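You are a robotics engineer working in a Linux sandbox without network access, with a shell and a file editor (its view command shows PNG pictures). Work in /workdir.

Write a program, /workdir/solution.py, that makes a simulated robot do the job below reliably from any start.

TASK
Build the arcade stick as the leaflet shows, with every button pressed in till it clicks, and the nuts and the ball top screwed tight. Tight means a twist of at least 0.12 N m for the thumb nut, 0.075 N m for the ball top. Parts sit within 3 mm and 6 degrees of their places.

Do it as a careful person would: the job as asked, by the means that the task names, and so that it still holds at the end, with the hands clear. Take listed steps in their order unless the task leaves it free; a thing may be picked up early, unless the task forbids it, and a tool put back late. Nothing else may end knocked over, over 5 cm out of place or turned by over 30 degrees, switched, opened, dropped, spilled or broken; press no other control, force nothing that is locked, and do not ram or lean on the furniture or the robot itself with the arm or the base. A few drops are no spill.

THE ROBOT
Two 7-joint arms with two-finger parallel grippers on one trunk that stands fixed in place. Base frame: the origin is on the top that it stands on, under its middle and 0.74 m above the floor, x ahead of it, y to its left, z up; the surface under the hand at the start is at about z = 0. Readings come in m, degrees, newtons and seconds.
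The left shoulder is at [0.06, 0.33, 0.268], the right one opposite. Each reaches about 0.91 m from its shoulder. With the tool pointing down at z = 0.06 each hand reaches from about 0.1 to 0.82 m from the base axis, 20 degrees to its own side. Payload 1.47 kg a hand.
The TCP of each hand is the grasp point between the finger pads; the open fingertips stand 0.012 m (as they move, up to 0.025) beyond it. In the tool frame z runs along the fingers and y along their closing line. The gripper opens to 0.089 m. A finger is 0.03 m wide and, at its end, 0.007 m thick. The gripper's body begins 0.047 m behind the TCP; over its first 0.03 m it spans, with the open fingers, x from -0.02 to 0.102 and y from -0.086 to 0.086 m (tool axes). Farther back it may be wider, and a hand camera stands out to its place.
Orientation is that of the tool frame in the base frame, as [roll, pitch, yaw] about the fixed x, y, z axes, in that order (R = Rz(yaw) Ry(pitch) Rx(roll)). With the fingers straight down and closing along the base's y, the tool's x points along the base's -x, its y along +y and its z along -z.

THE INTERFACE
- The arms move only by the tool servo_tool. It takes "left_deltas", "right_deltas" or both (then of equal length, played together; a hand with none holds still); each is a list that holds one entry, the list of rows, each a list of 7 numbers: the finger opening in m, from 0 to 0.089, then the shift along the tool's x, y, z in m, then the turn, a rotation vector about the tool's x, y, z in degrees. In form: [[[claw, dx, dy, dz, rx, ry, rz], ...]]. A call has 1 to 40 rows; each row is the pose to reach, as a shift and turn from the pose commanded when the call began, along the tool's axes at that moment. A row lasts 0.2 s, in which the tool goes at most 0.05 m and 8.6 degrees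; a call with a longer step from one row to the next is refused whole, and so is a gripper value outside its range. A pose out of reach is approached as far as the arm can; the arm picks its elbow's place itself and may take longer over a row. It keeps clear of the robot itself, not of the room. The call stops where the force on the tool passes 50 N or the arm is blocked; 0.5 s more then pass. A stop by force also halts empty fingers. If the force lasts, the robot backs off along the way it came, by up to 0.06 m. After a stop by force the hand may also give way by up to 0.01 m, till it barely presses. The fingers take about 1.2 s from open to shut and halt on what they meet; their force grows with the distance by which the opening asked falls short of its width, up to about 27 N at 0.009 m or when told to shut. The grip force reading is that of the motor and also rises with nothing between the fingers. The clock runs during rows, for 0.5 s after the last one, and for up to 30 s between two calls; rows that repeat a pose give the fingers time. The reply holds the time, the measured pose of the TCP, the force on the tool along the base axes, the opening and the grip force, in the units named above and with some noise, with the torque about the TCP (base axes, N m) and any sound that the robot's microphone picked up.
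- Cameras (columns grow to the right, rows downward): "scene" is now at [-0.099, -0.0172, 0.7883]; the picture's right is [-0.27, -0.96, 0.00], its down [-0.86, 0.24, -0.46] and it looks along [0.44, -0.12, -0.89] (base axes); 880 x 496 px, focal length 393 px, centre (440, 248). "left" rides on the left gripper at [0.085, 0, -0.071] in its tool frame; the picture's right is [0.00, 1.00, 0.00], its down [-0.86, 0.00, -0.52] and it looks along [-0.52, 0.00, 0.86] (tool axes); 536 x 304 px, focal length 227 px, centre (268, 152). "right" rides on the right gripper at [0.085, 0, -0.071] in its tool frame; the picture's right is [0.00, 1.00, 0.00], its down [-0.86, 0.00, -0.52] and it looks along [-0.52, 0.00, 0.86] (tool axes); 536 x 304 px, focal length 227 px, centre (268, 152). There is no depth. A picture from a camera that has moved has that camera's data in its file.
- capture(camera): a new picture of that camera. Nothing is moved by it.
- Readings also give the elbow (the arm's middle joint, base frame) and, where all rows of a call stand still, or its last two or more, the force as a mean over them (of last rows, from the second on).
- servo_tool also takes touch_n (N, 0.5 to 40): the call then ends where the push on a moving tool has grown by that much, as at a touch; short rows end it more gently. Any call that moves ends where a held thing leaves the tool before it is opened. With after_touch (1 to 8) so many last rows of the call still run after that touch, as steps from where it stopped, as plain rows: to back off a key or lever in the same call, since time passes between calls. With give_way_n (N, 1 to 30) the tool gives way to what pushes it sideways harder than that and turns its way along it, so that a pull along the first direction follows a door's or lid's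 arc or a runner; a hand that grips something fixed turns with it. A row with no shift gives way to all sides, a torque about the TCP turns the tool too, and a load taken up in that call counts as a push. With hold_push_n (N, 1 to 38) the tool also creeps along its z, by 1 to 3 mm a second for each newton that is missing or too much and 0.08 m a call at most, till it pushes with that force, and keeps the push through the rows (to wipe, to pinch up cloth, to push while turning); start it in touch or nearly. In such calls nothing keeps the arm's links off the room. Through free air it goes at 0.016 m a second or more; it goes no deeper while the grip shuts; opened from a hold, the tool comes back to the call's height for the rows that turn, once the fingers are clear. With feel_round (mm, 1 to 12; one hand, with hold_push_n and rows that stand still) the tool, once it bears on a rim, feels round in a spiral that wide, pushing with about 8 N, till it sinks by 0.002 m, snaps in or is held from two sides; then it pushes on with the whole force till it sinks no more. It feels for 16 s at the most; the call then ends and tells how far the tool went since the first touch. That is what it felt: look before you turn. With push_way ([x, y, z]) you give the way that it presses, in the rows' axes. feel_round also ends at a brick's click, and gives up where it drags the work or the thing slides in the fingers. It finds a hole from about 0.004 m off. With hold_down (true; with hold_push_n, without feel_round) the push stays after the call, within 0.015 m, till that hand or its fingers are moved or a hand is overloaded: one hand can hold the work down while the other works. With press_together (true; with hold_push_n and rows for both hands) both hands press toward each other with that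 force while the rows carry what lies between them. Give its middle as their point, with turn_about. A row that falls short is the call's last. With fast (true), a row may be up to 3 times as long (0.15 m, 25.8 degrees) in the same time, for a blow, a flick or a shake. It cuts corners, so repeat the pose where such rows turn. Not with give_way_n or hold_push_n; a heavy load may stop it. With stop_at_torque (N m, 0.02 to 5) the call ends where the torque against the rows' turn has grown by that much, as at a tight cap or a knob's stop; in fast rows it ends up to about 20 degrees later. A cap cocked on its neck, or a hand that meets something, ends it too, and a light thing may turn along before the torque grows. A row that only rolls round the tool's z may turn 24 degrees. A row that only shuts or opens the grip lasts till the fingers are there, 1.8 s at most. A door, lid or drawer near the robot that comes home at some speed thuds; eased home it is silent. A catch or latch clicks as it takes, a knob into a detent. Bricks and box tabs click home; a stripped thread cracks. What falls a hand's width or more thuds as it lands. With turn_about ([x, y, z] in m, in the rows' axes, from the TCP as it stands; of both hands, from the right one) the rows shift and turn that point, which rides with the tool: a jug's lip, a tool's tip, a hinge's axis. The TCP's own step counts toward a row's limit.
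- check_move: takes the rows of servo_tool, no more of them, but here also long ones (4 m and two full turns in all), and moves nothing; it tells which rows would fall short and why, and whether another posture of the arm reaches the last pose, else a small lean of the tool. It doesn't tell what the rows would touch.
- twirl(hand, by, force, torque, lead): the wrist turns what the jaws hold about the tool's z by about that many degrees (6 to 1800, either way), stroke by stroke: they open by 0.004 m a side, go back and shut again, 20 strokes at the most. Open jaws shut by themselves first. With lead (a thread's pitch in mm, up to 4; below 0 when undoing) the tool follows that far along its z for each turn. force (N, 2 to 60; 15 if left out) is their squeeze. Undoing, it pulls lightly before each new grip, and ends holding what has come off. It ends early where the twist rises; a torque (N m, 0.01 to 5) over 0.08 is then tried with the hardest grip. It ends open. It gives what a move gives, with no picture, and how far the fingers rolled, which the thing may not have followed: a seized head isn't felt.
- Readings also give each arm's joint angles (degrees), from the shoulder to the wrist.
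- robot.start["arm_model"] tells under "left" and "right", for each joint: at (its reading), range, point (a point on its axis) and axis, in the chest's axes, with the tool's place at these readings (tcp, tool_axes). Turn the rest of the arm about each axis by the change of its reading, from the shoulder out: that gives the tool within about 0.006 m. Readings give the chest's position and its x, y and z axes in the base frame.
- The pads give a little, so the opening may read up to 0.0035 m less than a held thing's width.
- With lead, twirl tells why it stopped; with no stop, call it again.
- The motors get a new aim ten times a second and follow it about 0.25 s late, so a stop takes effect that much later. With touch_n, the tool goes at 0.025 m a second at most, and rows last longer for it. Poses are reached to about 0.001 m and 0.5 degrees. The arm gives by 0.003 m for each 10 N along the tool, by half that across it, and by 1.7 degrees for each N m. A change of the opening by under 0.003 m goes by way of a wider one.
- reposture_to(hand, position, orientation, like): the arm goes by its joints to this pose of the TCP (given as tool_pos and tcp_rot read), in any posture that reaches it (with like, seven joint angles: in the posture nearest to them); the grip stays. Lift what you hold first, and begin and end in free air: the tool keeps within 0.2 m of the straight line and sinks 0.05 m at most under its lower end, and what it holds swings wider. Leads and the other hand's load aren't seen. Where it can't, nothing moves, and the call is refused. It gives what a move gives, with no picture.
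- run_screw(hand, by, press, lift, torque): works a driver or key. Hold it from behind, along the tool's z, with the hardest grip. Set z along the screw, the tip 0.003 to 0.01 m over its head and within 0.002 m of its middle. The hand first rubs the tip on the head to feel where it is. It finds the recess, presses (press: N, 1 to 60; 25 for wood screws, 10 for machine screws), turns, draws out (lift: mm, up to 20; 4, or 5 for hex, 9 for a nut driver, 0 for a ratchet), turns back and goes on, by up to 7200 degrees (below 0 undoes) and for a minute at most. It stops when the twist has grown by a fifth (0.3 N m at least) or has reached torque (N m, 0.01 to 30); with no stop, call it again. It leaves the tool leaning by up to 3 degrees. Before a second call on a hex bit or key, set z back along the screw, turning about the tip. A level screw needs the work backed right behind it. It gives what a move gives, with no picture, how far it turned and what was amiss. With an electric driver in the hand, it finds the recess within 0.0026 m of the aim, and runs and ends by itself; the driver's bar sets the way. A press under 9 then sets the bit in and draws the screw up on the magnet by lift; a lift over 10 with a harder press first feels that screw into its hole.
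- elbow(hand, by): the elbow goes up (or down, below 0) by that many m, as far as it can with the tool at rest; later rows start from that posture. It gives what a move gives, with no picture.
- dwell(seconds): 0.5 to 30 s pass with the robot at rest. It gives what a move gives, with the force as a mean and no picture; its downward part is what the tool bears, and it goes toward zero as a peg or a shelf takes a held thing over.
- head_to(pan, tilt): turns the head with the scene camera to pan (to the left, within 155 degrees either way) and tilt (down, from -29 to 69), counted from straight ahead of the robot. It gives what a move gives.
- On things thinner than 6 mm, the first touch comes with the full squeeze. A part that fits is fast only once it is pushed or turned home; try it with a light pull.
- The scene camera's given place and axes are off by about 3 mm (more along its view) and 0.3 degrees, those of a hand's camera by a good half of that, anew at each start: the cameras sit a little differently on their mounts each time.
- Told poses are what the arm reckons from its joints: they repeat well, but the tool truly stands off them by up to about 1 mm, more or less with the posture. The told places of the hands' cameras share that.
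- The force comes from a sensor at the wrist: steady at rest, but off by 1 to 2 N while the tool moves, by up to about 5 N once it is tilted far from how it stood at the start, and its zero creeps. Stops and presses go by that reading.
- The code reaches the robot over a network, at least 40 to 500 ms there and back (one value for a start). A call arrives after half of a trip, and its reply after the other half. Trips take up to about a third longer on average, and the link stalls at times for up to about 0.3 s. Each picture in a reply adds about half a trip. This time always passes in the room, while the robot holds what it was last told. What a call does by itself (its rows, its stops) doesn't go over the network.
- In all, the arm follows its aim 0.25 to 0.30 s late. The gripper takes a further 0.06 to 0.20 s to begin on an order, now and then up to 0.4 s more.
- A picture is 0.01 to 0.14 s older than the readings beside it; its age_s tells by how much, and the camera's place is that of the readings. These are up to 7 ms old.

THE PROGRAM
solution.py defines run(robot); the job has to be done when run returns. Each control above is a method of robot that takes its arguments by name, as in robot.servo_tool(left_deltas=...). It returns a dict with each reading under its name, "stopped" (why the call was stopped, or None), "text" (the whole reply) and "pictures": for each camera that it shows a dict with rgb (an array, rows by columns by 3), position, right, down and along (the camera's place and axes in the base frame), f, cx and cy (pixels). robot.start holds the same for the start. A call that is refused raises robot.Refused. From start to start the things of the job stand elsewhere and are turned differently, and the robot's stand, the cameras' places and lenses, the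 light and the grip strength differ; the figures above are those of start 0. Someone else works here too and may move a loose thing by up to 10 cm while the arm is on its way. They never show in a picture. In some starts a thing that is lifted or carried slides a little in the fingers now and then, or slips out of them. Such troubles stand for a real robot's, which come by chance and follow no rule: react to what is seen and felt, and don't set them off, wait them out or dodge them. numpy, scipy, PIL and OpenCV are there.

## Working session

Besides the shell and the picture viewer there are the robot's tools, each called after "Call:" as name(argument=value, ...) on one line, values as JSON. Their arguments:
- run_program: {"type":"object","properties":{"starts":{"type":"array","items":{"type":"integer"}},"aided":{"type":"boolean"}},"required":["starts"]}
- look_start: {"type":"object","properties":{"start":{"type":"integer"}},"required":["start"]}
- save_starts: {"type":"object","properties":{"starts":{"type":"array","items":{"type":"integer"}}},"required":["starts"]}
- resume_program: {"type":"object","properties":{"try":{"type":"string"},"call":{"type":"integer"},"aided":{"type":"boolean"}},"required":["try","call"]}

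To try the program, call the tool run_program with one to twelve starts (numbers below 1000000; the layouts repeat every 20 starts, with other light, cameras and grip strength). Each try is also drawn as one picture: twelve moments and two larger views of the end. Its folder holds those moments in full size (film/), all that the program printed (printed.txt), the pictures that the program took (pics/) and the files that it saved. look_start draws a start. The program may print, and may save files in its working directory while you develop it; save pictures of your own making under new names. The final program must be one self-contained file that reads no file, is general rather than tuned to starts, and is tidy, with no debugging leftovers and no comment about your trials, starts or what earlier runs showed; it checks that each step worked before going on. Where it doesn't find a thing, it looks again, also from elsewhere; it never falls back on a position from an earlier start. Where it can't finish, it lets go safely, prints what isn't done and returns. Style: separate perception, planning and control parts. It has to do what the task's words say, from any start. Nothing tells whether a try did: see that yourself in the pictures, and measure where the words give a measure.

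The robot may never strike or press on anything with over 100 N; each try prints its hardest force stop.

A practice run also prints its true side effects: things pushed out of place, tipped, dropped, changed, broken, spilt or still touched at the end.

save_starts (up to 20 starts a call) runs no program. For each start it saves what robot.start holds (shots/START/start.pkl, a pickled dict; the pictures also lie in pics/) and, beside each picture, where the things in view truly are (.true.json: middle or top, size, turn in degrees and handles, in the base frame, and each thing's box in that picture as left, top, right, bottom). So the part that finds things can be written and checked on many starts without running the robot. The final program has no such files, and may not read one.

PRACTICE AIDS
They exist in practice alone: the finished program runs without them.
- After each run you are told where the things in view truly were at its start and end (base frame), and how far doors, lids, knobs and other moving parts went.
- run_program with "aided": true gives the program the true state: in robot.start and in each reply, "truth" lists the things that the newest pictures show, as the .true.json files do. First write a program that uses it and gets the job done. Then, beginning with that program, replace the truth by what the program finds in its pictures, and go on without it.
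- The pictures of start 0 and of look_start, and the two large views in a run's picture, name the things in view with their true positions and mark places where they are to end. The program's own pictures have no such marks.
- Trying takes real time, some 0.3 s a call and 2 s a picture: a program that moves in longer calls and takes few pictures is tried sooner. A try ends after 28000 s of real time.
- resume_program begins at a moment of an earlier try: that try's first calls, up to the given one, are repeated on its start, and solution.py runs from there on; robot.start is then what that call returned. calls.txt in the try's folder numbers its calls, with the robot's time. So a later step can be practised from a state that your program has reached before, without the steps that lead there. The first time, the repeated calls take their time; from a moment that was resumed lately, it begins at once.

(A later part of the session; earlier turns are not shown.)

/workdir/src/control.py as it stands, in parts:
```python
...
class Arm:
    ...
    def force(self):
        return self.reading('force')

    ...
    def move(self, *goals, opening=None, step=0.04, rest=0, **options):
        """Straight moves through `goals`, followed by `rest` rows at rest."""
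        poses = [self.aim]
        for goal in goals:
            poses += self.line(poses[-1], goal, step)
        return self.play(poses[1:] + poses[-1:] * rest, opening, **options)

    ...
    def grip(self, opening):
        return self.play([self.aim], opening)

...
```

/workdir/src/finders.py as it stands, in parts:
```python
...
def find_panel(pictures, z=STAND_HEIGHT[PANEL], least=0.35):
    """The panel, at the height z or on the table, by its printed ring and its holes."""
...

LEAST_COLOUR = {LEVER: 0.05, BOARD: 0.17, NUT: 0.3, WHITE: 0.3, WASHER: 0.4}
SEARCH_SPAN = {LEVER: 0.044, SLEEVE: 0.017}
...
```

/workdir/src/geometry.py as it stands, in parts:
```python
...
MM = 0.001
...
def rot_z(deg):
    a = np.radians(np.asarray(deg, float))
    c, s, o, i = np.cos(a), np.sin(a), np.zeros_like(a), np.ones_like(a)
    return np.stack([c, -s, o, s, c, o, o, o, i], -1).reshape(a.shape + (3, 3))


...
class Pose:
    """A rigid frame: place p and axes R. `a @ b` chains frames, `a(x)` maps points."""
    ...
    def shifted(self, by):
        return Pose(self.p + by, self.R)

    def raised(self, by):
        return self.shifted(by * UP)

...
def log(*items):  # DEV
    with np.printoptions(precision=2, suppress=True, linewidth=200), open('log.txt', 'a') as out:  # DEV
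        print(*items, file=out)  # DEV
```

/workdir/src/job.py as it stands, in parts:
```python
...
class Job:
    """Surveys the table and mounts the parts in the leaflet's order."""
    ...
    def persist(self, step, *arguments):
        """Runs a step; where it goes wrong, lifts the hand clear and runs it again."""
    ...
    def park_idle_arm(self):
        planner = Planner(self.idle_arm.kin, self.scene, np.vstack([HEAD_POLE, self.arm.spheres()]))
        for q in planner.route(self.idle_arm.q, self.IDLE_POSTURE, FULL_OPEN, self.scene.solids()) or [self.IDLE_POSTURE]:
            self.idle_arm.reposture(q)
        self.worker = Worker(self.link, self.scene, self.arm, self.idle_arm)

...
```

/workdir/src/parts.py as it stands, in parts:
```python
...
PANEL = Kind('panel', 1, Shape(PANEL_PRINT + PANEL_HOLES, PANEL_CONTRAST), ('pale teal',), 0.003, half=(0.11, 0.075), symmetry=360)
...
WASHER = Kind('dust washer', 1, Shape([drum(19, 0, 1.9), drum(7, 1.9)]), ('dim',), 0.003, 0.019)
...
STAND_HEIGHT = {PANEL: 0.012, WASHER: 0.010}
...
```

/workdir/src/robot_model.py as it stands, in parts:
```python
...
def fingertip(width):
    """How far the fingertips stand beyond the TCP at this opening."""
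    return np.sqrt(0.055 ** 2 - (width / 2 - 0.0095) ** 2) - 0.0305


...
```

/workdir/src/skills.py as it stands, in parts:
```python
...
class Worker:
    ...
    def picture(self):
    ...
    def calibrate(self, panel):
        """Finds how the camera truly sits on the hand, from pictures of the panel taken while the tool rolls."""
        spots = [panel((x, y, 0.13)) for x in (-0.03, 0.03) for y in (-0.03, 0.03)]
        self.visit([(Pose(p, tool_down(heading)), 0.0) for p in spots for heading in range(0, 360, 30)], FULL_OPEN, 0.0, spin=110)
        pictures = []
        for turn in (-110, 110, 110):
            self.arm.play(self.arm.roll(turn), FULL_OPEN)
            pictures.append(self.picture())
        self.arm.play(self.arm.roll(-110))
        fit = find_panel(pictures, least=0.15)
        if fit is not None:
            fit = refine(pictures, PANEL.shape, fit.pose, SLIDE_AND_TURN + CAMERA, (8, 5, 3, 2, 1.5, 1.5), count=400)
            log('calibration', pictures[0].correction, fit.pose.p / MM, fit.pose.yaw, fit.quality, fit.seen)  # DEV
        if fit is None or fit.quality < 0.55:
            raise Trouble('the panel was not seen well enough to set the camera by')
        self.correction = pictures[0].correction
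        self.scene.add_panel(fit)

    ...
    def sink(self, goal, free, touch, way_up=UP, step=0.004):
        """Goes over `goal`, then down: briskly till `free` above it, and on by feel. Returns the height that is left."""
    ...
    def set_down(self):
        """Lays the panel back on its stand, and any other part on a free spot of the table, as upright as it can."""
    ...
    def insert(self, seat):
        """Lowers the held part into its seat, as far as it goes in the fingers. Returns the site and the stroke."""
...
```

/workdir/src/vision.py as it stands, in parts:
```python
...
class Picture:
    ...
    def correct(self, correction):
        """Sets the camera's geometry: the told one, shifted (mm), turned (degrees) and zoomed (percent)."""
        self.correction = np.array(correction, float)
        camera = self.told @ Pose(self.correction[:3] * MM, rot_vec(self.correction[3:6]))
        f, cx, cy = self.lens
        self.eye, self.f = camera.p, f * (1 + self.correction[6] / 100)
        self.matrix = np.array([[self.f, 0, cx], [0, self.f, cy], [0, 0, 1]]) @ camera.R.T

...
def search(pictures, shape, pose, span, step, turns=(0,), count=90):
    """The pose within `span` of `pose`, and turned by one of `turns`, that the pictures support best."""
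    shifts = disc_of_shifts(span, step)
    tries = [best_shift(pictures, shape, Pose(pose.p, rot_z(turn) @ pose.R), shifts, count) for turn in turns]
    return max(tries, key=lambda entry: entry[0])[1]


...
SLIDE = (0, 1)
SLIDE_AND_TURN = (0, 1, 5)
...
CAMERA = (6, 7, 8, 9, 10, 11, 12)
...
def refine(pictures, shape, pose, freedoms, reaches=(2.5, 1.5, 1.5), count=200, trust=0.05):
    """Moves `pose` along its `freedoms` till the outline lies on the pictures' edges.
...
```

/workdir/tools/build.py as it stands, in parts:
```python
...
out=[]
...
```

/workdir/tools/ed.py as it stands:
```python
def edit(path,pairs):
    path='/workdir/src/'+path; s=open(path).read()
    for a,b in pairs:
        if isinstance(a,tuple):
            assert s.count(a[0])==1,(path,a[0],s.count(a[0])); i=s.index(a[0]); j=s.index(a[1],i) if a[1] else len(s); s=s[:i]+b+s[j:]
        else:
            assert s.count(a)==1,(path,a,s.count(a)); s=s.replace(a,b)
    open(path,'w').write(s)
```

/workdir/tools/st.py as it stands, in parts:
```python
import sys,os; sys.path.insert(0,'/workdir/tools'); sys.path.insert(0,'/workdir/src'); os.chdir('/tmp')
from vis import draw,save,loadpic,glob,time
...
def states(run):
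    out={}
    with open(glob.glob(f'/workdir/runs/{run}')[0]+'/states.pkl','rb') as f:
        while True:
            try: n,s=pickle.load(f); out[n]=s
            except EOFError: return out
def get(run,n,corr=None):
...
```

View /workdir/view/m.png

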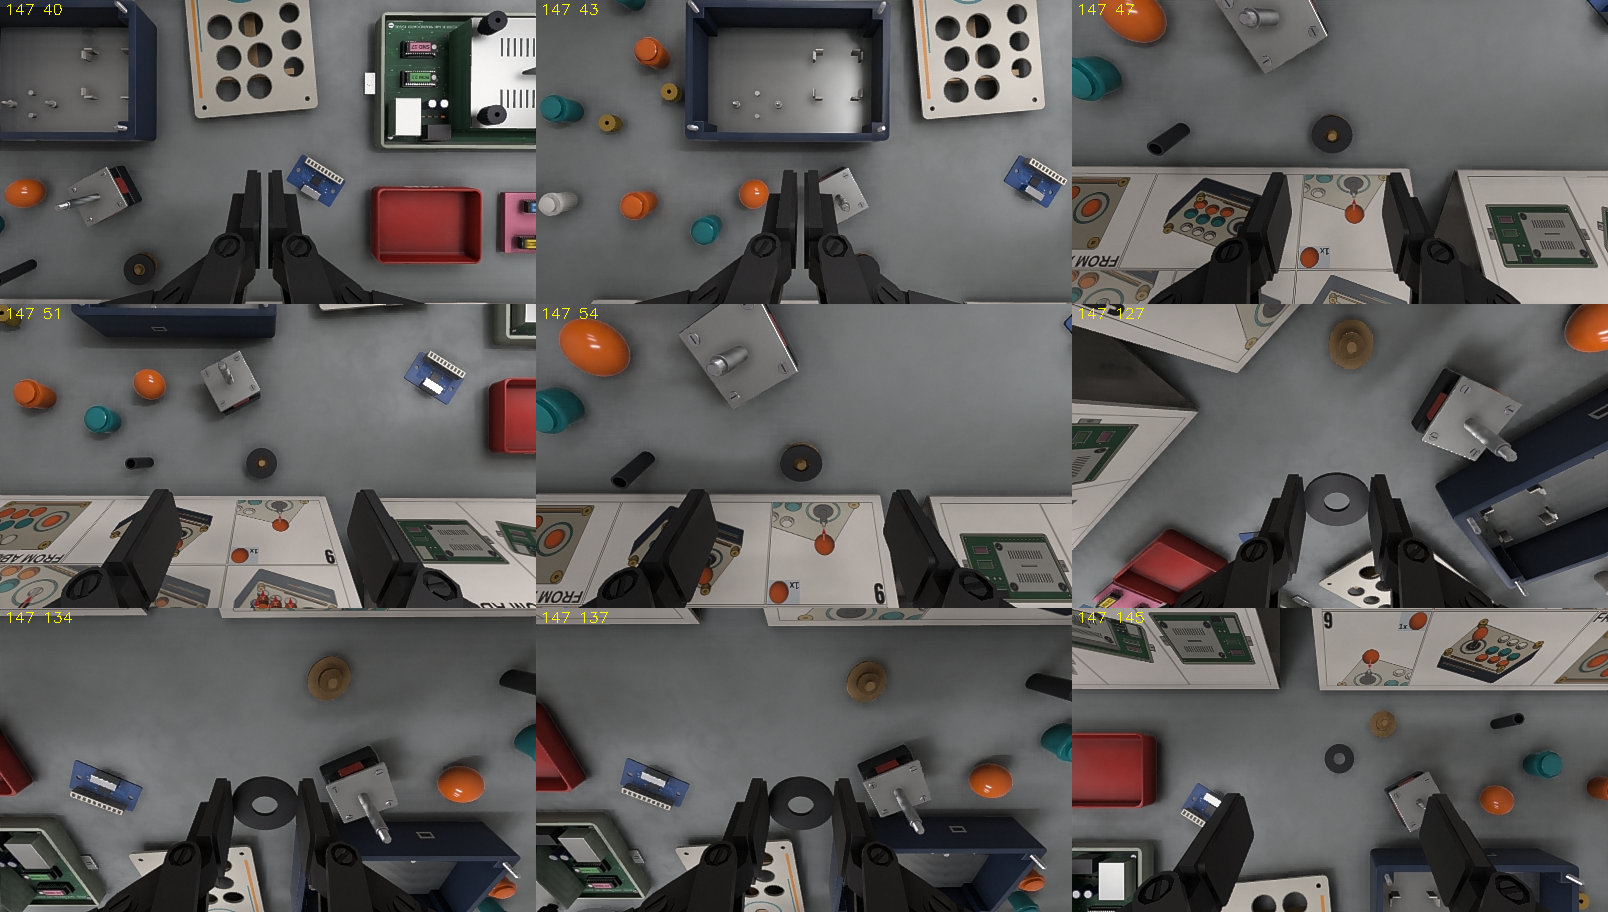

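```bash
cd /workdir; cat > /tmp/e.py <<'E'
import sys; sys.path.insert(0,'/workdir/tools')
from ed import edit
edit('finders.py',[("LEAST_COLOUR = {",'''def fit_camera(pictures):
    """Corrects the pictures' camera by the panel; returns the panel's fit, or None.

    The panel's height can't be told from the camera's, so it is taken to lie on its stand unless it clearly seems lower.
    """
    fit = find_panel(pictures, least=0.15)
    if fit is None:
        return None
    pose = refine(pictures, PANEL.shape, fit.pose, SLIDE_AND_TURN + (2,) + CAMERA, (8, 5, 3, 2), count=400, trust=0.001).pose
    log('panel seems at', pose.p / MM)  # DEV
    pose = pose.raised(STAND_HEIGHT[PANEL] * (pose.p[2] > 0.004) - pose.p[2])
    return refine(pictures, PANEL.shape, pose, SLIDE_AND_TURN + CAMERA, (8, 5, 3, 2, 1.5, 1.5), count=400)


LEAST_COLOUR = {''')])
edit('skills.py',[("""        fit = find_panel(pictures, least=0.15)
        if fit is not None:
            fit = refine(pictures, PANEL.shape, fit.pose, SLIDE_AND_TURN + CAMERA, (8, 5, 3, 2, 1.5, 1.5), count=400)
            log(""","""        fit = fit_camera(pictures)
        if fit is not None: log(""")])
E
python3 /tmp/e.py
cat > exp/washer2.py <<'E'
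TIME_CAP=420
def run(robot):
    job=Job(robot); job.park_idle_arm(); job.persist(job.survey); w=job.worker; sc=job.scene; arm=w.arm
    job.persist(job.fetch,WASHER); w.set_down()
    place=sc.loose[-1].pose; rng=np.random.default_rng(int(abs(arm.pose.p[1])*1e6)); R0=arm.aim.R
    sets=[(s,d) for s in (0.003,0.0055,0.008) for d in (-0.0018,0.0002,0.0012)]+[(0.012,0.0002),(0.0055,-0.004)]
    order=list(rng.permutation(len(sets)))*3; out=[]
    while job.link.reply['time']<330:
        s,d=sets[order.pop()]
        arm.grip(0.0475)
        pic=w.picture()
        fit=refine([pic],WASHER.shape,search([pic],WASHER.shape,place,0.03,0.001),SLIDE)
        if fit.quality<0.6: out.append('unseen'); break
        place=fit.pose
        goal=Pose(place.p+(0,0,fingertip(0.0375)+d),rot_z(rng.uniform(-12,12))@R0)
        if w.sink(goal,0.012,5)>0.003: out.append('short'); break
        arm.grip(0.0375-s); w0=arm.width; dz=(arm.pose.p-goal.p)[2]; f=arm.force[2]
        up=goal.raised(0.02); t0=job.link.reply['time']; held=0
        for k,moves in enumerate(([up],[up.shifted((0,0.012,0)),up.shifted((0,-0.012,0.01)),up]*4,[up.shifted((0.012,0,0)),up.shifted((-0.012,0,0.01)),up]*4)):
            st=arm.move(*moves,step=0.025)
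            if st or arm.width<0.0345 or abs(arm.width-arm.opening)<0.0006: break
            held=k+1
        w1=arm.width
        log('RES',s,d,'w',w0,w1,'dz',round(dz/MM,1),'F',f,'held',held,round(job.link.reply['time']-t0,1)); out.append(held)
        if held==3: arm.move(goal.raised(0.004),step=0.01)
        arm.grip(0.0475)
        arm.move(Pose(goal.p+(0,0,0.095),R0),step=0.04)
    print(out)
E
python3 tools/build.py dev exp/washer2.py
cat > /tmp/cal.py <<'E'
import sys; sys.path.insert(0,'/workdir/tools')
from st import *
for run in ['048_start147','048_start148','047_start139','047_start131','047_start136']:
  for dz in (0,0.012):
    S=sorted(states(run))
    import re
    txt=open(f'/workdir/runs/{run}/log.txt').read().split('calibration')[0]
    ns=[int(x) for x in re.findall(r'picture (\d+)',txt)][-3:]
    P=[get(run,n,np.zeros(7)) for n in ns]
    for p in P: p.told=p.told.raised(-dz); p.correct(np.zeros(7))
    fit=fit_camera(P); print(run,dz,P[0].correction,fit.pose.p*1000,round(fit.quality,2),open('/tmp/log.txt').read().split('\n')[-2])
E
python3 /tmp/cal.py
```

```text
2621 lines
048_start147 0 [ 1.34  2.31 -2.55 -0.06  0.06  0.02 -0.17] [195.82  47.86  12.  ] 0.92 panel seems at [195.81  47.87   8.07]
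048_start147 0.012 [ 1.37  2.13 -2.81 -0.11  0.05  0.   -0.24] [91.88  1.57  0.  ] 0.37 panel seems at [92.81  0.26 -4.51]
048_start148 0 [-1.73 -0.9  -3.36  0.06 -0.    0.03 -0.13] [293.88  29.75  12.  ] 0.92 panel seems at [293.88  29.76  10.54]
048_start148 0.012 [-1.74 -0.87 -3.37  0.07  0.    0.03 -0.12] [293.88  29.76   0.  ] 0.92 panel seems at [293.88  29.75  -1.49]
047_start139 0 [-0.29  0.8  -3.49  0.05  0.14  0.09 -0.18] [231.71 166.54  12.  ] 0.9 panel seems at [231.69 166.53   8.82]
047_start139 0.012 [-0.32  0.76 -3.5   0.05  0.15  0.09 -0.18] [231.7  166.55   0.  ] 0.9 panel seems at [231.7  166.53  -3.17]
047_start131 0 [ 0.99  0.44  2.54  0.11  0.03 -0.    0.25] [ 191.26 -126.45   12.  ] 0.93 panel seems at [ 191.26 -126.45   13.21]
047_start131 0.012 [ 0.99  0.44  2.53  0.11  0.03 -0.    0.25] [ 191.26 -126.45    0.  ] 0.93 panel seems at [ 191.26 -126.45    1.19]
047_start136 0 [ 0.31 -1.64  1.77  0.12 -0.07 -0.05  0.19] [252.62 -26.28  12.  ] 0.93 panel seems at [252.62 -26.28  14.93]
047_start136 0.012 [ 0.32 -1.63  1.76  0.12 -0.07 -0.05  0.19] [252.62 -26.29   0.  ] 0.93 panel seems at [252.62 -26.27   2.92]
```

Call:
run_program(starts=[140,141,142,143,145,146,147,148,149,150])

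```text
start 140: the program ran to its end; ended at 142 s after 77 calls; force stops 0; side effects: none; picture: runs/050_start140/film.png
truly, at the start (base frame, m): encoder board middle [0.477, 0.232, 0.006], turned 29.0 degrees; lever unit middle [0.443, -0.051, 0.042], turned 17.0 degrees; control panel middle [0.283, 0.132, 0.014], turned 3.0 degrees; shaft sleeve middle [0.459, 0.006, 0.019], turned 106.0 degrees; dust washer middle [0.46, 0.071, 0.011], turned 83.0 degrees; thumb nut middle [0.379, -0.039, 0.008], turned -54.0 degrees; thumb nut middle [0.072, -0.153, 0.008], turned 117.0 degrees; thumb nut middle [0.458, -0.175, 0.008], turned -7.0 degrees; thumb nut middle [0.447, -0.38, 0.008], turned 82.0 degrees; orange button middle [0.405, -0.195, 0.014], turned -50.0 degrees; orange button middle [0.339, -0.371, 0.014], turned 128.0 degrees; teal button middle [0.317, -0.244, 0.014], turned -13.0 degrees; teal button middle [0.117, -0.216, 0.014], turned -159.0 degrees; teal button middle [0.218, -0.304, 0.014], turned 118.0 degrees; white button middle [0.149, -0.055, 0.014], turned 134.0 degrees; white button middle [0.259, -0.235, 0.014], turned -132.0 degrees
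truly, at the end (base frame, m): encoder board middle [0.477, 0.232, 0.006], turned 29.0 degrees; lever unit middle [0.443, -0.051, 0.042], turned 17.0 degrees; control panel middle [0.283, 0.132, 0.014], turned 3.0 degrees; shaft sleeve middle [0.459, 0.006, 0.019], turned 106.0 degrees; dust washer middle [0.458, 0.135, 0.001], turned 77.0 degrees; thumb nut middle [0.379, -0.039, 0.008], turned -54.0 degrees; thumb nut middle [0.072, -0.153, 0.008], turned 117.0 degrees; thumb nut middle [0.458, -0.175, 0.008], turned -7.0 degrees; thumb nut middle [0.447, -0.38, 0.008], turned 82.0 degrees; orange button middle [0.405, -0.195, 0.014], turned -50.0 degrees; orange button middle [0.339, -0.371, 0.014], turned 128.0 degrees; teal button middle [0.317, -0.244, 0.014], turned -13.0 degrees; teal button middle [0.117, -0.216, 0.014], turned -159.0 degrees; teal button middle [0.218, -0.304, 0.014], turned 118.0 degrees; white button middle [0.149, -0.055, 0.014], turned 134.0 degrees; white button middle [0.259, -0.235, 0.014], turned -132.0 degrees
[0, 3, 'short']

start 141: the program ran to its end; ended at 225 s after 131 calls; force stops 0; side effects: none; picture: runs/050_start141/film.png
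truly, at the start (base frame, m): encoder board middle [0.432, -0.2, 0.006], turned 61.0 degrees; lever unit middle [0.427, 0.138, 0.042], turned -168.0 degrees; control panel middle [0.196, 0.063, 0.014], turned -19.0 degrees; shaft sleeve middle [0.471, -0.406, 0.019], turned -159.0 degrees; dust washer middle [0.396, 0.054, 0.011], turned 78.0 degrees; thumb nut middle [0.124, -0.189, 0.008], turned 146.0 degrees; thumb nut middle [0.457, -0.346, 0.008], turned -113.0 degrees; thumb nut middle [0.475, -0.095, 0.008], turned -113.0 degrees; thumb nut middle [0.411, -0.44, 0.008], turned -129.0 degrees; orange button middle [0.45, -0.522, 0.014], turned 123.0 degrees; teal button middle [0.324, -0.525, 0.014], turned 25.0 degrees; teal button middle [0.322, -0.428, 0.014], turned -156.0 degrees; white button middle [0.414, -0.035, 0.014], turned -7.0 degrees; white button middle [0.224, -0.344, 0.014], turned 153.0 degrees; ball top middle [0.393, -0.3, 0.016], turned -176.0 degrees; washer stand middle [0.396, 0.054, 0.008], turned 78.0 degrees
truly, at the end (base frame, m): encoder board middle [0.432, -0.2, 0.006], turned 61.0 degrees; lever unit middle [0.427, 0.138, 0.042], turned -168.0 degrees; control panel middle [0.196, 0.063, 0.014], turned -19.0 degrees; shaft sleeve middle [0.471, -0.406, 0.019], turned -159.0 degrees; dust washer middle [0.457, 0.014, 0.001], turned 53.0 degrees; thumb nut middle [0.124, -0.189, 0.008], turned 146.0 degrees; thumb nut middle [0.457, -0.346, 0.008], turned -113.0 degrees; thumb nut middle [0.475, -0.095, 0.008], turned -113.0 degrees; thumb nut middle [0.411, -0.44, 0.008], turned -129.0 degrees; teal button middle [0.322, -0.428, 0.014], turned -156.0 degrees; white button middle [0.414, -0.035, 0.014], turned -7.0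 degrees; ball top middle [0.393, -0.3, 0.016], turned -176.0 degrees; washer stand middle [0.396, 0.054, 0.008], turned 78.0 degrees; red scrap tray middle [0.44, 0.265, 0.011], turned -90.0 degrees; panel rest middle [0.196, 0.063, 0.006], turned -19.0 degrees; arcade stick case middle [0.265, -0.18, 0.031], turned -90.0 degrees
[3, 3, 0, 3, 0, 0, 3, 'short']

start 142: the program ran to its end; ended at 152 s after 96 calls; force stops 0; side effects: none; picture: runs/050_start142/film.png
truly, at the start (base frame, m): encoder board middle [0.478, -0.355, 0.006], turned 58.0 degrees; lever unit middle [0.419, -0.246, 0.042], turned -180.0 degrees; control panel middle [0.224, -0.145, 0.014], turned 2.0 degrees; shaft sleeve middle [0.501, -0.682, 0.019], turned -95.0 degrees; dust washer middle [0.399, -0.172, 0.011], turned 83.0 degrees; thumb nut middle [0.422, -0.488, 0.008], turned -49.0 degrees; thumb nut middle [0.409, -0.577, 0.008], turned -176.0 degrees; thumb nut middle [0.409, -0.725, 0.008], turned 112.0 degrees; thumb nut middle [0.463, -0.461, 0.008], turned 11.0 degrees; orange button middle [0.323, -0.719, 0.014], turned 92.0 degrees; orange button middle [0.291, -0.629, 0.014], turned -143.0 degrees; orange button middle [0.202, -0.723, 0.014], turned 25.0 degrees; teal button middle [0.2, -0.642, 0.014], turned -86.0 degrees; teal button middle [0.007, -0.629, 0.014], turned -70.0 degrees; teal button middle [0.124, -0.677, 0.014], turned 138.0 degrees; white button middle [0.155, -0.272, 0.014], turned 99.0 degrees
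truly, at the end (base frame, m): encoder board middle [0.478, -0.355, 0.006], turned 58.0 degrees; lever unit middle [0.419, -0.246, 0.042], turned -180.0 degrees; control panel middle [0.224, -0.145, 0.014], turned 2.0 degrees; dust washer middle [0.462, -0.118, 0.001], turned 132.0 degrees; thumb nut middle [0.422, -0.488, 0.008], turned -49.0 degrees; thumb nut middle [0.463, -0.461, 0.008], turned 11.0 degrees; orange button middle [0.323, -0.719, 0.014], turned 92.0 degrees; orange button middle [0.202, -0.723, 0.014], turned 25.0 degrees; teal button middle [0.2, -0.642, 0.014], turned -86.0 degrees; teal button middle [0.007, -0.629, 0.014], turned -70.0 degrees; teal button middle [0.124, -0.677, 0.014], turned 138.0 degrees; white button middle [0.155, -0.272, 0.014], turned 99.0 degrees; ball top middle [0.504, -0.61, 0.016], turned -145.0 degrees; washer stand middle [0.399, -0.172, 0.008], turned 83.0 degrees; red scrap tray middle [0.44, 0.065, 0.011], turned -90.0 degrees; panel rest middle [0.224, -0.145, 0.006], turned 2.0 degrees
[0, 3, 0, 0, 'short']

start 143: the program ran to its end; ended at 245 s after 153 calls; force stops 0; side effects: none; picture: runs/050_start143/film.png
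truly, at the start (base frame, m): encoder board middle [0.476, -0.484, 0.006], turned 146.0 degrees; lever unit middle [0.393, -0.189, 0.042], turned 95.0 degrees; control panel middle [0.196, -0.105, 0.014], turned -26.0 degrees; shaft sleeve middle [0.232, -0.704, 0.019], turned -100.0 degrees; dust washer middle [0.475, -0.206, 0.011], turned 125.0 degrees; thumb nut middle [0.327, -0.601, 0.008], turned -16.0 degrees; thumb nut middle [0.407, -0.413, 0.008], turned -163.0 degrees; thumb nut middle [0.384, -0.465, 0.008], turned 54.0 degrees; thumb nut middle [0.016, -0.507, 0.008], turned -133.0 degrees; orange button middle [0.285, -0.546, 0.014], turned -106.0 degrees; orange button middle [0.099, -0.468, 0.014], turned 179.0 degrees; orange button middle [0.379, -0.705, 0.014], turned -37.0 degrees; teal button middle [0.496, -0.597, 0.014], turned -172.0 degrees; teal button middle [0.268, -0.609, 0.014], turned -132.0 degrees; teal button middle [0.212, -0.749, 0.014], turned 90.0 degrees; white button middle [0.043, -0.711, 0.014], turned -85.0 degrees
truly, at the end (base frame, m): encoder board middle [0.476, -0.484, 0.006], turned 146.0 degrees; lever unit middle [0.393, -0.189, 0.042], turned 95.0 degrees; control panel middle [0.196, -0.105, 0.014], turned -26.0 degrees; shaft sleeve middle [0.232, -0.704, 0.019], turned -100.0 degrees; dust washer middle [0.452, -0.107, 0.001], turned 129.0 degrees; thumb nut middle [0.407, -0.413, 0.008], turned -163.0 degrees; thumb nut middle [0.384, -0.465, 0.008], turned 54.0 degrees; thumb nut middle [0.016, -0.507, 0.008], turned -133.0 degrees; teal button middle [0.212, -0.749, 0.014], turned 90.0 degrees; white button middle [0.043, -0.711, 0.014], turned -85.0 degrees; white button middle [0.385, -0.29,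 0.014], turned 68.0 degrees; washer stand middle [0.475, -0.206, 0.008], turned 125.0 degrees; red scrap tray middle [0.44, 0.065, 0.011], turned -90.0 degrees; system chip middle [0.263, 0.054, 0.017], turned -90.0 degrees; home computer leaflet middle [0.639, 0.055, 0.133], turned -90.0 degrees; black thumb nut middle [0.313, 0.106, 0.052], turned -90.0 degrees
[0, 3, 3, 0, 3, 3, 3, 0, 0, 'short']

start 145: the program ran to its end; ended at 115 s after 65 calls; force stops 0; side effects: none; picture: runs/050_start145/film.png
truly, at the start (base frame, m): encoder board middle [0.375, -0.043, 0.006], turned 65.0 degrees; lever unit middle [0.412, -0.153, 0.042], turned -31.0 degrees; control panel middle [0.203, -0.06, 0.014], turned -6.0 degrees; shaft sleeve middle [0.43, -0.375, 0.019], turned -179.0 degrees; dust washer middle [0.495, -0.052, 0.011], turned 103.0 degrees; thumb nut middle [0.49, -0.354, 0.008], turned -51.0 degrees; thumb nut middle [0.356, -0.43, 0.008], turned -87.0 degrees; thumb nut middle [0.391, -0.232, 0.008], turned -12.0 degrees; thumb nut middle [0.382, -0.595, 0.008], turned 157.0 degrees; orange button middle [0.288, -0.656, 0.014], turned 5.0 degrees; orange button middle [0.12, -0.577, 0.014], turned 162.0 degrees; orange button middle [0.471, -0.471, 0.014], turned -77.0 degrees; teal button middle [0.3, -0.513, 0.014], turned -64.0 degrees; teal button middle [0.162, -0.473, 0.014], turned -18.0 degrees; teal button middle [0.454, -0.289, 0.014], turned -144.0 degrees; white button middle [0.382, -0.481, 0.014], turned 28.0 degrees
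truly, at the end (base frame, m): encoder board middle [0.375, -0.043, 0.006], turned 65.0 degrees; lever unit middle [0.412, -0.153, 0.042], turned -31.0 degrees; control panel middle [0.203, -0.06, 0.014], turned -6.0 degrees; shaft sleeve middle [0.43, -0.375, 0.019], turned -179.0 degrees; dust washer middle [0.454, 0.014, 0.001], turned 70.0 degrees; thumb nut middle [0.49, -0.354, 0.008], turned -51.0 degrees; thumb nut middle [0.356, -0.43, 0.008], turned -87.0 degrees; thumb nut middle [0.391, -0.232, 0.008], turned -12.0 degrees; orange button middle [0.288, -0.656, 0.014], turned 5.0 degrees; orange button middle [0.12, -0.577, 0.014], turned 162.0 degrees; orange button middle [0.471, -0.471, 0.014], turned -77.0 degrees; teal button middle [0.454, -0.289, 0.014], turned -144.0 degrees; washer stand middle [0.495, -0.052, 0.008], turned 103.0 degrees; red scrap tray middle [0.44, 0.165, 0.011], turned -90.0 degrees; home computer leaflet middle [0.639, 0.155, 0.133], turned -90.0 degrees; system chip middle [0.263, 0.154, 0.017], turned -90.0 degrees
[0, 'short']

start 146: the program ran to its end; ended at 251 s after 156 calls; force stops 0; side effects: none; picture: runs/050_start146/film.png
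truly, at the start (base frame, m): encoder board middle [0.458, -0.38, 0.006], turned -108.0 degrees; lever unit middle [0.494, -0.285, 0.042], turned -118.0 degrees; control panel middle [0.246, -0.114, 0.014], turned -6.0 degrees; shaft sleeve middle [0.424, -0.304, 0.019], turned 137.0 degrees; dust washer middle [0.444, -0.144, 0.011], turned 86.0 degrees; thumb nut middle [0.18, -0.574, 0.008], turned 58.0 degrees; thumb nut middle [0.468, -0.634, 0.008], turned -30.0 degrees; thumb nut middle [0.493, -0.589, 0.008], turned 112.0 degrees; thumb nut middle [0.398, -0.618, 0.008], turned 158.0 degrees; orange button middle [0.358, -0.697, 0.014], turned 29.0 degrees; orange button middle [0.273, -0.595, 0.014], turned 14.0 degrees; orange button middle [0.477, -0.5, 0.014], turned -143.0 degrees; teal button middle [0.329, -0.577, 0.014], turned 3.0 degrees; teal button middle [0.246, -0.674, 0.014], turned 60.0 degrees; teal button middle [0.139, -0.463, 0.014], turned 60.0 degrees; white button middle [0.226, -0.739, 0.014], turned 155.0 degrees
truly, at the end (base frame, m): encoder board middle [0.458, -0.38, 0.006], turned -108.0 degrees; lever unit middle [0.494, -0.285, 0.042], turned -118.0 degrees; control panel middle [0.246, -0.114, 0.014], turned -6.0 degrees; shaft sleeve middle [0.424, -0.304, 0.019], turned 137.0 degrees; dust washer middle [0.426, -0.074, 0.001], turned 83.0 degrees; teal button middle [0.246, -0.674, 0.014], turned 60.0 degrees; white button middle [0.226, -0.739, 0.014], turned 155.0 degrees; white button middle [0.121, -0.651, 0.014], turned 68.0 degrees; white button middle [0.415, -0.464, 0.014], turned 7.0 degrees; ball top middle [0.408, -0.247, 0.016], turned 41.0 degrees; washer stand middle [0.444, -0.144, 0.008], turned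 86.0 degrees; red scrap tray middle [0.44, 0.065, 0.011], turned -90.0 degrees; panel rest middle [0.246, -0.114, 0.006], turned -6.0 degrees; system chip middle [0.263, 0.054, 0.017], turned -90.0 degrees; black thumb nut middle [0.313, 0.106, 0.052], turned -90.0 degrees; sound chip middle [0.227, 0.054, 0.017], turned -90.0 degrees
[3, 3, 3, 0, 3, 3, 0, 0, 3, 'short']

start 147: the program ran to its end; ended at 261 s after 158 calls; force stops 0; side effects: none; picture: runs/050_start147/film.png
truly, at the start (base frame, m): encoder board middle [0.389, 0.134, 0.006], turned -122.0 degrees; lever unit middle [0.405, -0.122, 0.042], turned -62.0 degrees; control panel middle [0.196, 0.048, 0.014], turned 5.0 degrees; shaft sleeve middle [0.499, -0.232, 0.019], turned -145.0 degrees; dust washer middle [0.499, -0.086, 0.011], turned 93.0 degrees; thumb nut middle [0.409, -0.514, 0.008], turned -176.0 degrees; thumb nut middle [0.319, -0.401, 0.008], turned -86.0 degrees; thumb nut middle [0.28, -0.326, 0.008], turned -113.0 degrees; orange button middle [0.418, -0.362, 0.014], turned -88.0 degrees; orange button middle [0.09, -0.221, 0.014], turned 83.0 degrees; teal button middle [0.303, -0.457, 0.014], turned 78.0 degrees; teal button middle [0.447, -0.279, 0.014], turned 21.0 degrees; white button middle [0.037, -0.177, 0.014], turned 36.0 degrees; white button middle [0.416, -0.461, 0.014], turned 97.0 degrees; white button middle [0.15, -0.189, 0.014], turned -29.0 degrees; ball top middle [0.404, -0.222, 0.016], turned -169.0 degrees
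truly, at the end (base frame, m): encoder board middle [0.389, 0.134, 0.006], turned -122.0 degrees; lever unit middle [0.405, -0.122, 0.042], turned -62.0 degrees; control panel middle [0.196, 0.048, 0.014], turned 5.0 degrees; shaft sleeve middle [0.499, -0.232, 0.019], turned -145.0 degrees; dust washer middle [0.45, -0.033, 0.001], turned 78.0 degrees; thumb nut middle [0.319, -0.401, 0.008], turned -86.0 degrees; thumb nut middle [0.28, -0.326, 0.008], turned -113.0 degrees; orange button middle [0.235, -0.347, 0.014], turned -1.0 degrees; orange button middle [0.418, -0.362, 0.014], turned -88.0 degrees; orange button middle [0.09, -0.221, 0.014], turned 83.0 degrees; teal button middle [0.447, -0.279, 0.014], turned 21.0 degrees; white button middle [0.037, -0.177, 0.014], turned 36.0 degrees; white button middle [0.416, -0.461, 0.014], turned 97.0 degrees; white button middle [0.15, -0.189, 0.014], turned -29.0 degrees; ball top middle [0.404, -0.222, 0.016], turned -169.0 degrees; washer stand middle [0.499, -0.086, 0.008], turned 93.0 degrees
[0, 0, 0, 0, 3, 3, 3, 0, 0, 3, 'short']

start 148: the program ran to its end; ended at 278 s after 143 calls; force stops 0; side effects: none; picture: runs/050_start148/film.png
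truly, at the start (base frame, m): encoder board middle [0.482, 0.117, 0.006], turned -80.0 degrees; lever unit middle [0.436, -0.165, 0.042], turned 156.0 degrees; control panel middle [0.293, 0.029, 0.014], turned 4.0 degrees; shaft sleeve middle [0.497, 0.051, 0.019], turned 23.0 degrees; dust washer middle [0.447, 0.031, 0.011], turned 87.0 degrees; thumb nut middle [0.418, -0.417, 0.008], turned 175.0 degrees; thumb nut middle [0.343, -0.345, 0.008], turned 143.0 degrees; thumb nut middle [0.232, -0.533, 0.008], turned 56.0 degrees; orange button middle [0.488, -0.235, 0.014], turned -15.0 degrees; orange button middle [0.382, -0.277, 0.014], turned 148.0 degrees; teal button middle [0.245, -0.429, 0.014], turned 79.0 degrees; teal button middle [0.339, -0.402, 0.014], turned -69.0 degrees; teal button middle [0.38, -0.484, 0.014], turned 93.0 degrees; white button middle [0.178, -0.419, 0.014], turned -52.0 degrees; white button middle [0.307, -0.552, 0.014], turned 71.0 degrees; ball top middle [0.458, -0.038, 0.016], turned 27.0 degrees
truly, at the end (base frame, m): encoder board middle [0.482, 0.117, 0.006], turned -80.0 degrees; lever unit middle [0.436, -0.165, 0.042], turned 156.0 degrees; control panel middle [0.293, 0.029, 0.014], turned 4.0 degrees; shaft sleeve middle [0.497, 0.051, 0.019], turned 23.0 degrees; dust washer middle [0.452, -0.305, 0.001], turned 44.0 degrees; thumb nut middle [0.418, -0.417, 0.008], turned 175.0 degrees; thumb nut middle [0.343, -0.345, 0.008], turned 143.0 degrees; thumb nut middle [0.098, -0.167, 0.008], turned -118.0 degrees; orange button middle [0.488, -0.235, 0.014], turned -15.0 degrees; orange button middle [0.382, -0.277, 0.014], turned 148.0 degrees; orange button middle [0.067, -0.517, 0.014], turned -172.0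 degrees; teal button middle [0.245, -0.429, 0.014], turned 79.0 degrees; teal button middle [0.339, -0.402, 0.014], turned -69.0 degrees; teal button middle [0.38, -0.484, 0.014], turned 93.0 degrees; white button middle [0.092, -0.111, 0.014], turned -176.0 degrees; ball top middle [0.458, -0.038, 0.016], turned 27.0 degrees
[0, 3, 3, 0, 3, 3, 3, 0, 'short']

start 149: the program ran to its end; ended at 105 s after 55 calls; force stops 0; side effects: none; picture: runs/050_start149/film.png
truly, at the start (base frame, m): encoder board middle [0.461, -0.346, 0.006], turned 27.0 degrees; lever unit middle [0.425, -0.251, 0.042], turned -92.0 degrees; control panel middle [0.224, -0.119, 0.014], turned -26.0 degrees; shaft sleeve middle [0.382, -0.464, 0.019], turned -45.0 degrees; dust washer middle [0.409, -0.177, 0.011], turned 75.0 degrees; thumb nut middle [0.146, -0.51, 0.008], turned 32.0 degrees; thumb nut middle [0.367, -0.28, 0.008], turned 110.0 degrees; thumb nut middle [0.474, -0.637, 0.008], turned -52.0 degrees; thumb nut middle [0.385, -0.367, 0.008], turned 12.0 degrees; orange button middle [0.316, -0.524, 0.014], turned 98.0 degrees; orange button middle [0.237, -0.56, 0.014], turned -172.0 degrees; orange button middle [0.258, -0.639, 0.014], turned 171.0 degrees; teal button middle [0.071, -0.6, 0.014], turned 111.0 degrees; teal button middle [0.399, -0.63, 0.014], turned -46.0 degrees; teal button middle [0.054, -0.509, 0.014], turned 150.0 degrees; white button middle [0.41, -0.723, 0.014], turned -100.0 degrees
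truly, at the end (base frame, m): encoder board middle [0.461, -0.346, 0.006], turned 27.0 degrees; lever unit middle [0.425, -0.251, 0.042], turned -92.0 degrees; control panel middle [0.224, -0.119, 0.014], turned -26.0 degrees; shaft sleeve middle [0.382, -0.464, 0.019], turned -45.0 degrees; dust washer middle [0.455, -0.12, 0.001], turned 76.0 degrees; thumb nut middle [0.367, -0.28, 0.008], turned 110.0 degrees; thumb nut middle [0.385, -0.367, 0.008], turned 12.0 degrees; teal button middle [0.071, -0.6, 0.014], turned 111.0 degrees; teal button middle [0.054, -0.509, 0.014], turned 150.0 degrees; white button middle [0.207, -0.662, 0.014], turned -103.0 degrees; white button middle [0.294, -0.726, 0.014], turned -23.0 degrees; ball top middle [0.481, -0.448, 0.016], turned 146.0 degrees; washer stand middle [0.409, -0.178, 0.008], turned 75.0 degrees; red scrap tray middle [0.44, 0.065, 0.011], turned -90.0 degrees; panel rest middle [0.224, -0.119, 0.006], turned -26.0 degrees; home computer leaflet middle [0.639, 0.055, 0.133], turned -90.0 degrees
['short']

start 150: the program ran to its end; ended at 116 s after 62 calls; force stops 0; side effects: none; picture: runs/050_start150/film.png
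truly, at the start (base frame, m): encoder board middle [0.445, -0.415, 0.006], turned -108.0 degrees; lever unit middle [0.489, -0.321, 0.042], turned -91.0 degrees; control panel middle [0.225, -0.163, 0.014], turned -3.0 degrees; shaft sleeve middle [0.509, -0.237, 0.019], turned 3.0 degrees; dust washer middle [0.494, -0.165, 0.011], turned 99.0 degrees; thumb nut middle [0.479, -0.712, 0.008], turned -152.0 degrees; thumb nut middle [0.373, -0.421, 0.008], turned 155.0 degrees; thumb nut middle [0.299, -0.666, 0.008], turned -104.0 degrees; thumb nut middle [0.392, -0.677, 0.008], turned 81.0 degrees; orange button middle [0.476, -0.612, 0.014], turned -32.0 degrees; orange button middle [0.41, -0.558, 0.014], turned 43.0 degrees; orange button middle [0.38, -0.499, 0.014], turned 166.0 degrees; teal button middle [0.057, -0.574, 0.014], turned -101.0 degrees; teal button middle [0.399, -0.75, 0.014], turned 55.0 degrees; teal button middle [0.179, -0.633, 0.014], turned -38.0 degrees; white button middle [0.157, -0.538, 0.014], turned -139.0 degrees
truly, at the end (base frame, m): encoder board middle [0.445, -0.415, 0.006], turned -108.0 degrees; lever unit middle [0.489, -0.321, 0.042], turned -91.0 degrees; control panel middle [0.225, -0.163, 0.014], turned -3.0 degrees; shaft sleeve middle [0.509, -0.237, 0.019], turned 3.0 degrees; dust washer middle [0.425, -0.195, 0.001], turned 100.0 degrees; thumb nut middle [0.373, -0.421, 0.008], turned 155.0 degrees; orange button middle [0.476, -0.612, 0.014], turned -32.0 degrees; orange button middle [0.41, -0.558, 0.014], turned 43.0 degrees; orange button middle [0.38, -0.499, 0.014], turned 166.0 degrees; teal button middle [0.057, -0.574, 0.014], turned -101.0 degrees; white button middle [0.157, -0.687, 0.014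], turned 83.0 degrees; ball top middle [0.372, -0.623, 0.016], turned -71.0 degrees; washer stand middle [0.494, -0.165, 0.008], turned 99.0 degrees; panel rest middle [0.225, -0.163, 0.006], turned -3.0 degrees; arcade stick case middle [0.265, -0.38, 0.031], turned -90.0 degrees; red scrap tray middle [0.44, 0.065, 0.011], turned -90.0 degrees
['short']
```

```bash
cd /workdir; grep -H RES runs/050_*/log.txt | sed 's/runs.050_start//; s/.log.txt:RES//' | sort -k2,2n -k3,3n; grep -h "calibration" runs/050_start147/log.txt
```

```text
141 0.003 -0.0018 w 0.0372 0.0372 dz 2.8 F 4.3 held 3 8.9
143 0.003 -0.0018 w 0.0373 0.0373 dz 2.4 F 3.3 held 3 8.7
146 0.003 -0.0018 w 0.0365 0.0365 dz 2.6 F 3.1 held 3 8.6
147 0.003 -0.0018 w 0.0352 0.0343 dz 2.7 F 2.7 held 0 1.4
148 0.003 -0.0018 w 0.0356 0.0356 dz 2.8 F 3.4 held 3 9.6
141 0.003 0.0002 w 0.0376 0.0376 dz 0.8 F 2.0 held 3 8.8
142 0.003 0.0002 w 0.0348 0.034 dz 2.8 F 4.0 held 0 0.8
143 0.003 0.0002 w 0.0356 0.0356 dz 0.6 F 1.9 held 3 8.8
146 0.003 0.0002 w 0.0372 0.0372 dz 0.6 F 2.9 held 3 8.5
147 0.003 0.0002 w 0.0367 0.0367 dz 0.4 F 1.7 held 3 8.8
148 0.003 0.0002 w 0.0352 0.0352 dz 1.0 F 2.2 held 3 9.4
141 0.003 0.0012 w 0.034 0.034 dz 2.3 F 3.5 held 0 0.9
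143 0.003 0.0012 w 0.0353 0.0343 dz 1.1 F 4.3 held 0 1.1
147 0.003 0.0012 w 0.0376 0.0376 dz -0.1 F -0.1 held 3 8.9
148 0.003 0.0012 w 0.0344 0.0344 dz 2.0 F 4.2 held 0 1.2
143 0.0055 -0.0018 w 0.0356 0.0356 dz 2.7 F 3.0 held 3 8.6
146 0.0055 -0.0018 w 0.036 0.036 dz 2.6 F 2.9 held 3 8.5
147 0.0055 -0.0018 w 0.0372 0.0372 dz 2.4 F 4.4 held 3 8.7
148 0.0055 -0.0018 w 0.0352 0.0352 dz 2.8 F 5.2 held 3 9.5
140 0.0055 0.0002 w 0.0367 0.0367 dz 1.4 F 2.2 held 3 9.1
141 0.0055 0.0002 w 0.0364 0.0364 dz 1.1 F 1.8 held 3 9.0
143 0.0055 0.0002 w 0.0353 0.0353 dz 0.7 F 0.7 held 3 8.6
146 0.0055 0.0002 w 0.0355 0.0355 dz 0.6 F 2.9 held 3 8.8
147 0.0055 0.0002 w 0.0319 0.0317 dz 3.3 F 3.8 held 0 0.9
140 0.0055 0.0012 w 0.0312 0.0312 dz 3.0 F 0.8 held 0 1.2
141 0.0055 0.0012 w 0.036 0.036 dz -0.1 F 0.8 held 3 9.0
143 0.0055 0.0012 w 0.0323 0.0323 dz 2.2 F 4.4 held 0 0.9
146 0.0055 0.0012 w 0.0335 0.032 dz 2.0 F 4.0 held 0 1.0
147 0.0055 0.0012 w 0.0323 0.0319 dz 2.1 F 2.3 held 0 1.0
142 0.008 -0.0018 w 0.0376 0.0376 dz 2.6 F 5.4 held 3 8.4
143 0.008 -0.0018 w 0.0356 0.0353 dz 2.8 F 3.4 held 3 8.8
146 0.008 -0.0018 w 0.0352 0.0352 dz 2.8 F 2.7 held 3 8.5
147 0.008 -0.0018 w 0.0363 0.0363 dz 2.6 F 6.9 held 3 9.6
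148 0.008 -0.0018 w 0.0352 0.0352 dz 3.1 F 8.0 held 3 9.4
143 0.008 0.0002 w 0.0287 0.0287 dz 3.3 F 6.3 held 0 0.9
146 0.008 0.0002 w 0.0355 0.0355 dz 0.7 F 1.8 held 3 8.7
147 0.008 0.0002 w 0.0297 0.0297 dz 3.3 F 1.0 held 0 1.0
148 0.008 0.0002 w 0.0352 0.0352 dz 1.0 F 3.2 held 3 9.4
141 0.008 0.0012 w 0.0292 0.0292 dz 2.7 F 3.8 held 0 1.0
142 0.008 0.0012 w 0.0288 0.0288 dz 2.2 F 3.5 held 0 0.9
143 0.008 0.0012 w 0.0297 0.0297 dz 2.3 F 3.6 held 0 0.8
145 0.008 0.0012 w 0.0293 0.0293 dz 1.8 F 3.0 held 0 0.8
146 0.008 0.0012 w 0.0293 0.0293 dz 2.5 F 4.4 held 0 0.8
147 0.008 0.0012 w 0.0297 0.0297 dz 2.4 F 3.6 held 0 1.0
148 0.008 0.0012 w 0.0291 0.0291 dz 2.5 F 5.3 held 0 1.2
141 0.012 0.0002 w 0.0256 0.0256 dz 3.8 F 1.7 held 0 0.9
142 0.012 0.0002 w 0.0356 0.0256 dz 0.7 F 1.5 held 0 1.2
146 0.012 0.0002 w 0.0255 0.0255 dz 3.7 F 1.5 held 0 0.9
147 0.012 0.0002 w 0.0253 0.0255 dz 3.6 F 0.9 held 0 0.9
148 0.012 0.0002 w 0.0256 0.0256 dz 3.7 F 1.6 held 0 1.1
calibration [ 1.54  2.51 -2.59 -0.05  0.06  0.01 -0.13] [195.65  47.72  12.  ] 4.994102628069211 0.9301423543050206 0.8756260434056762
```

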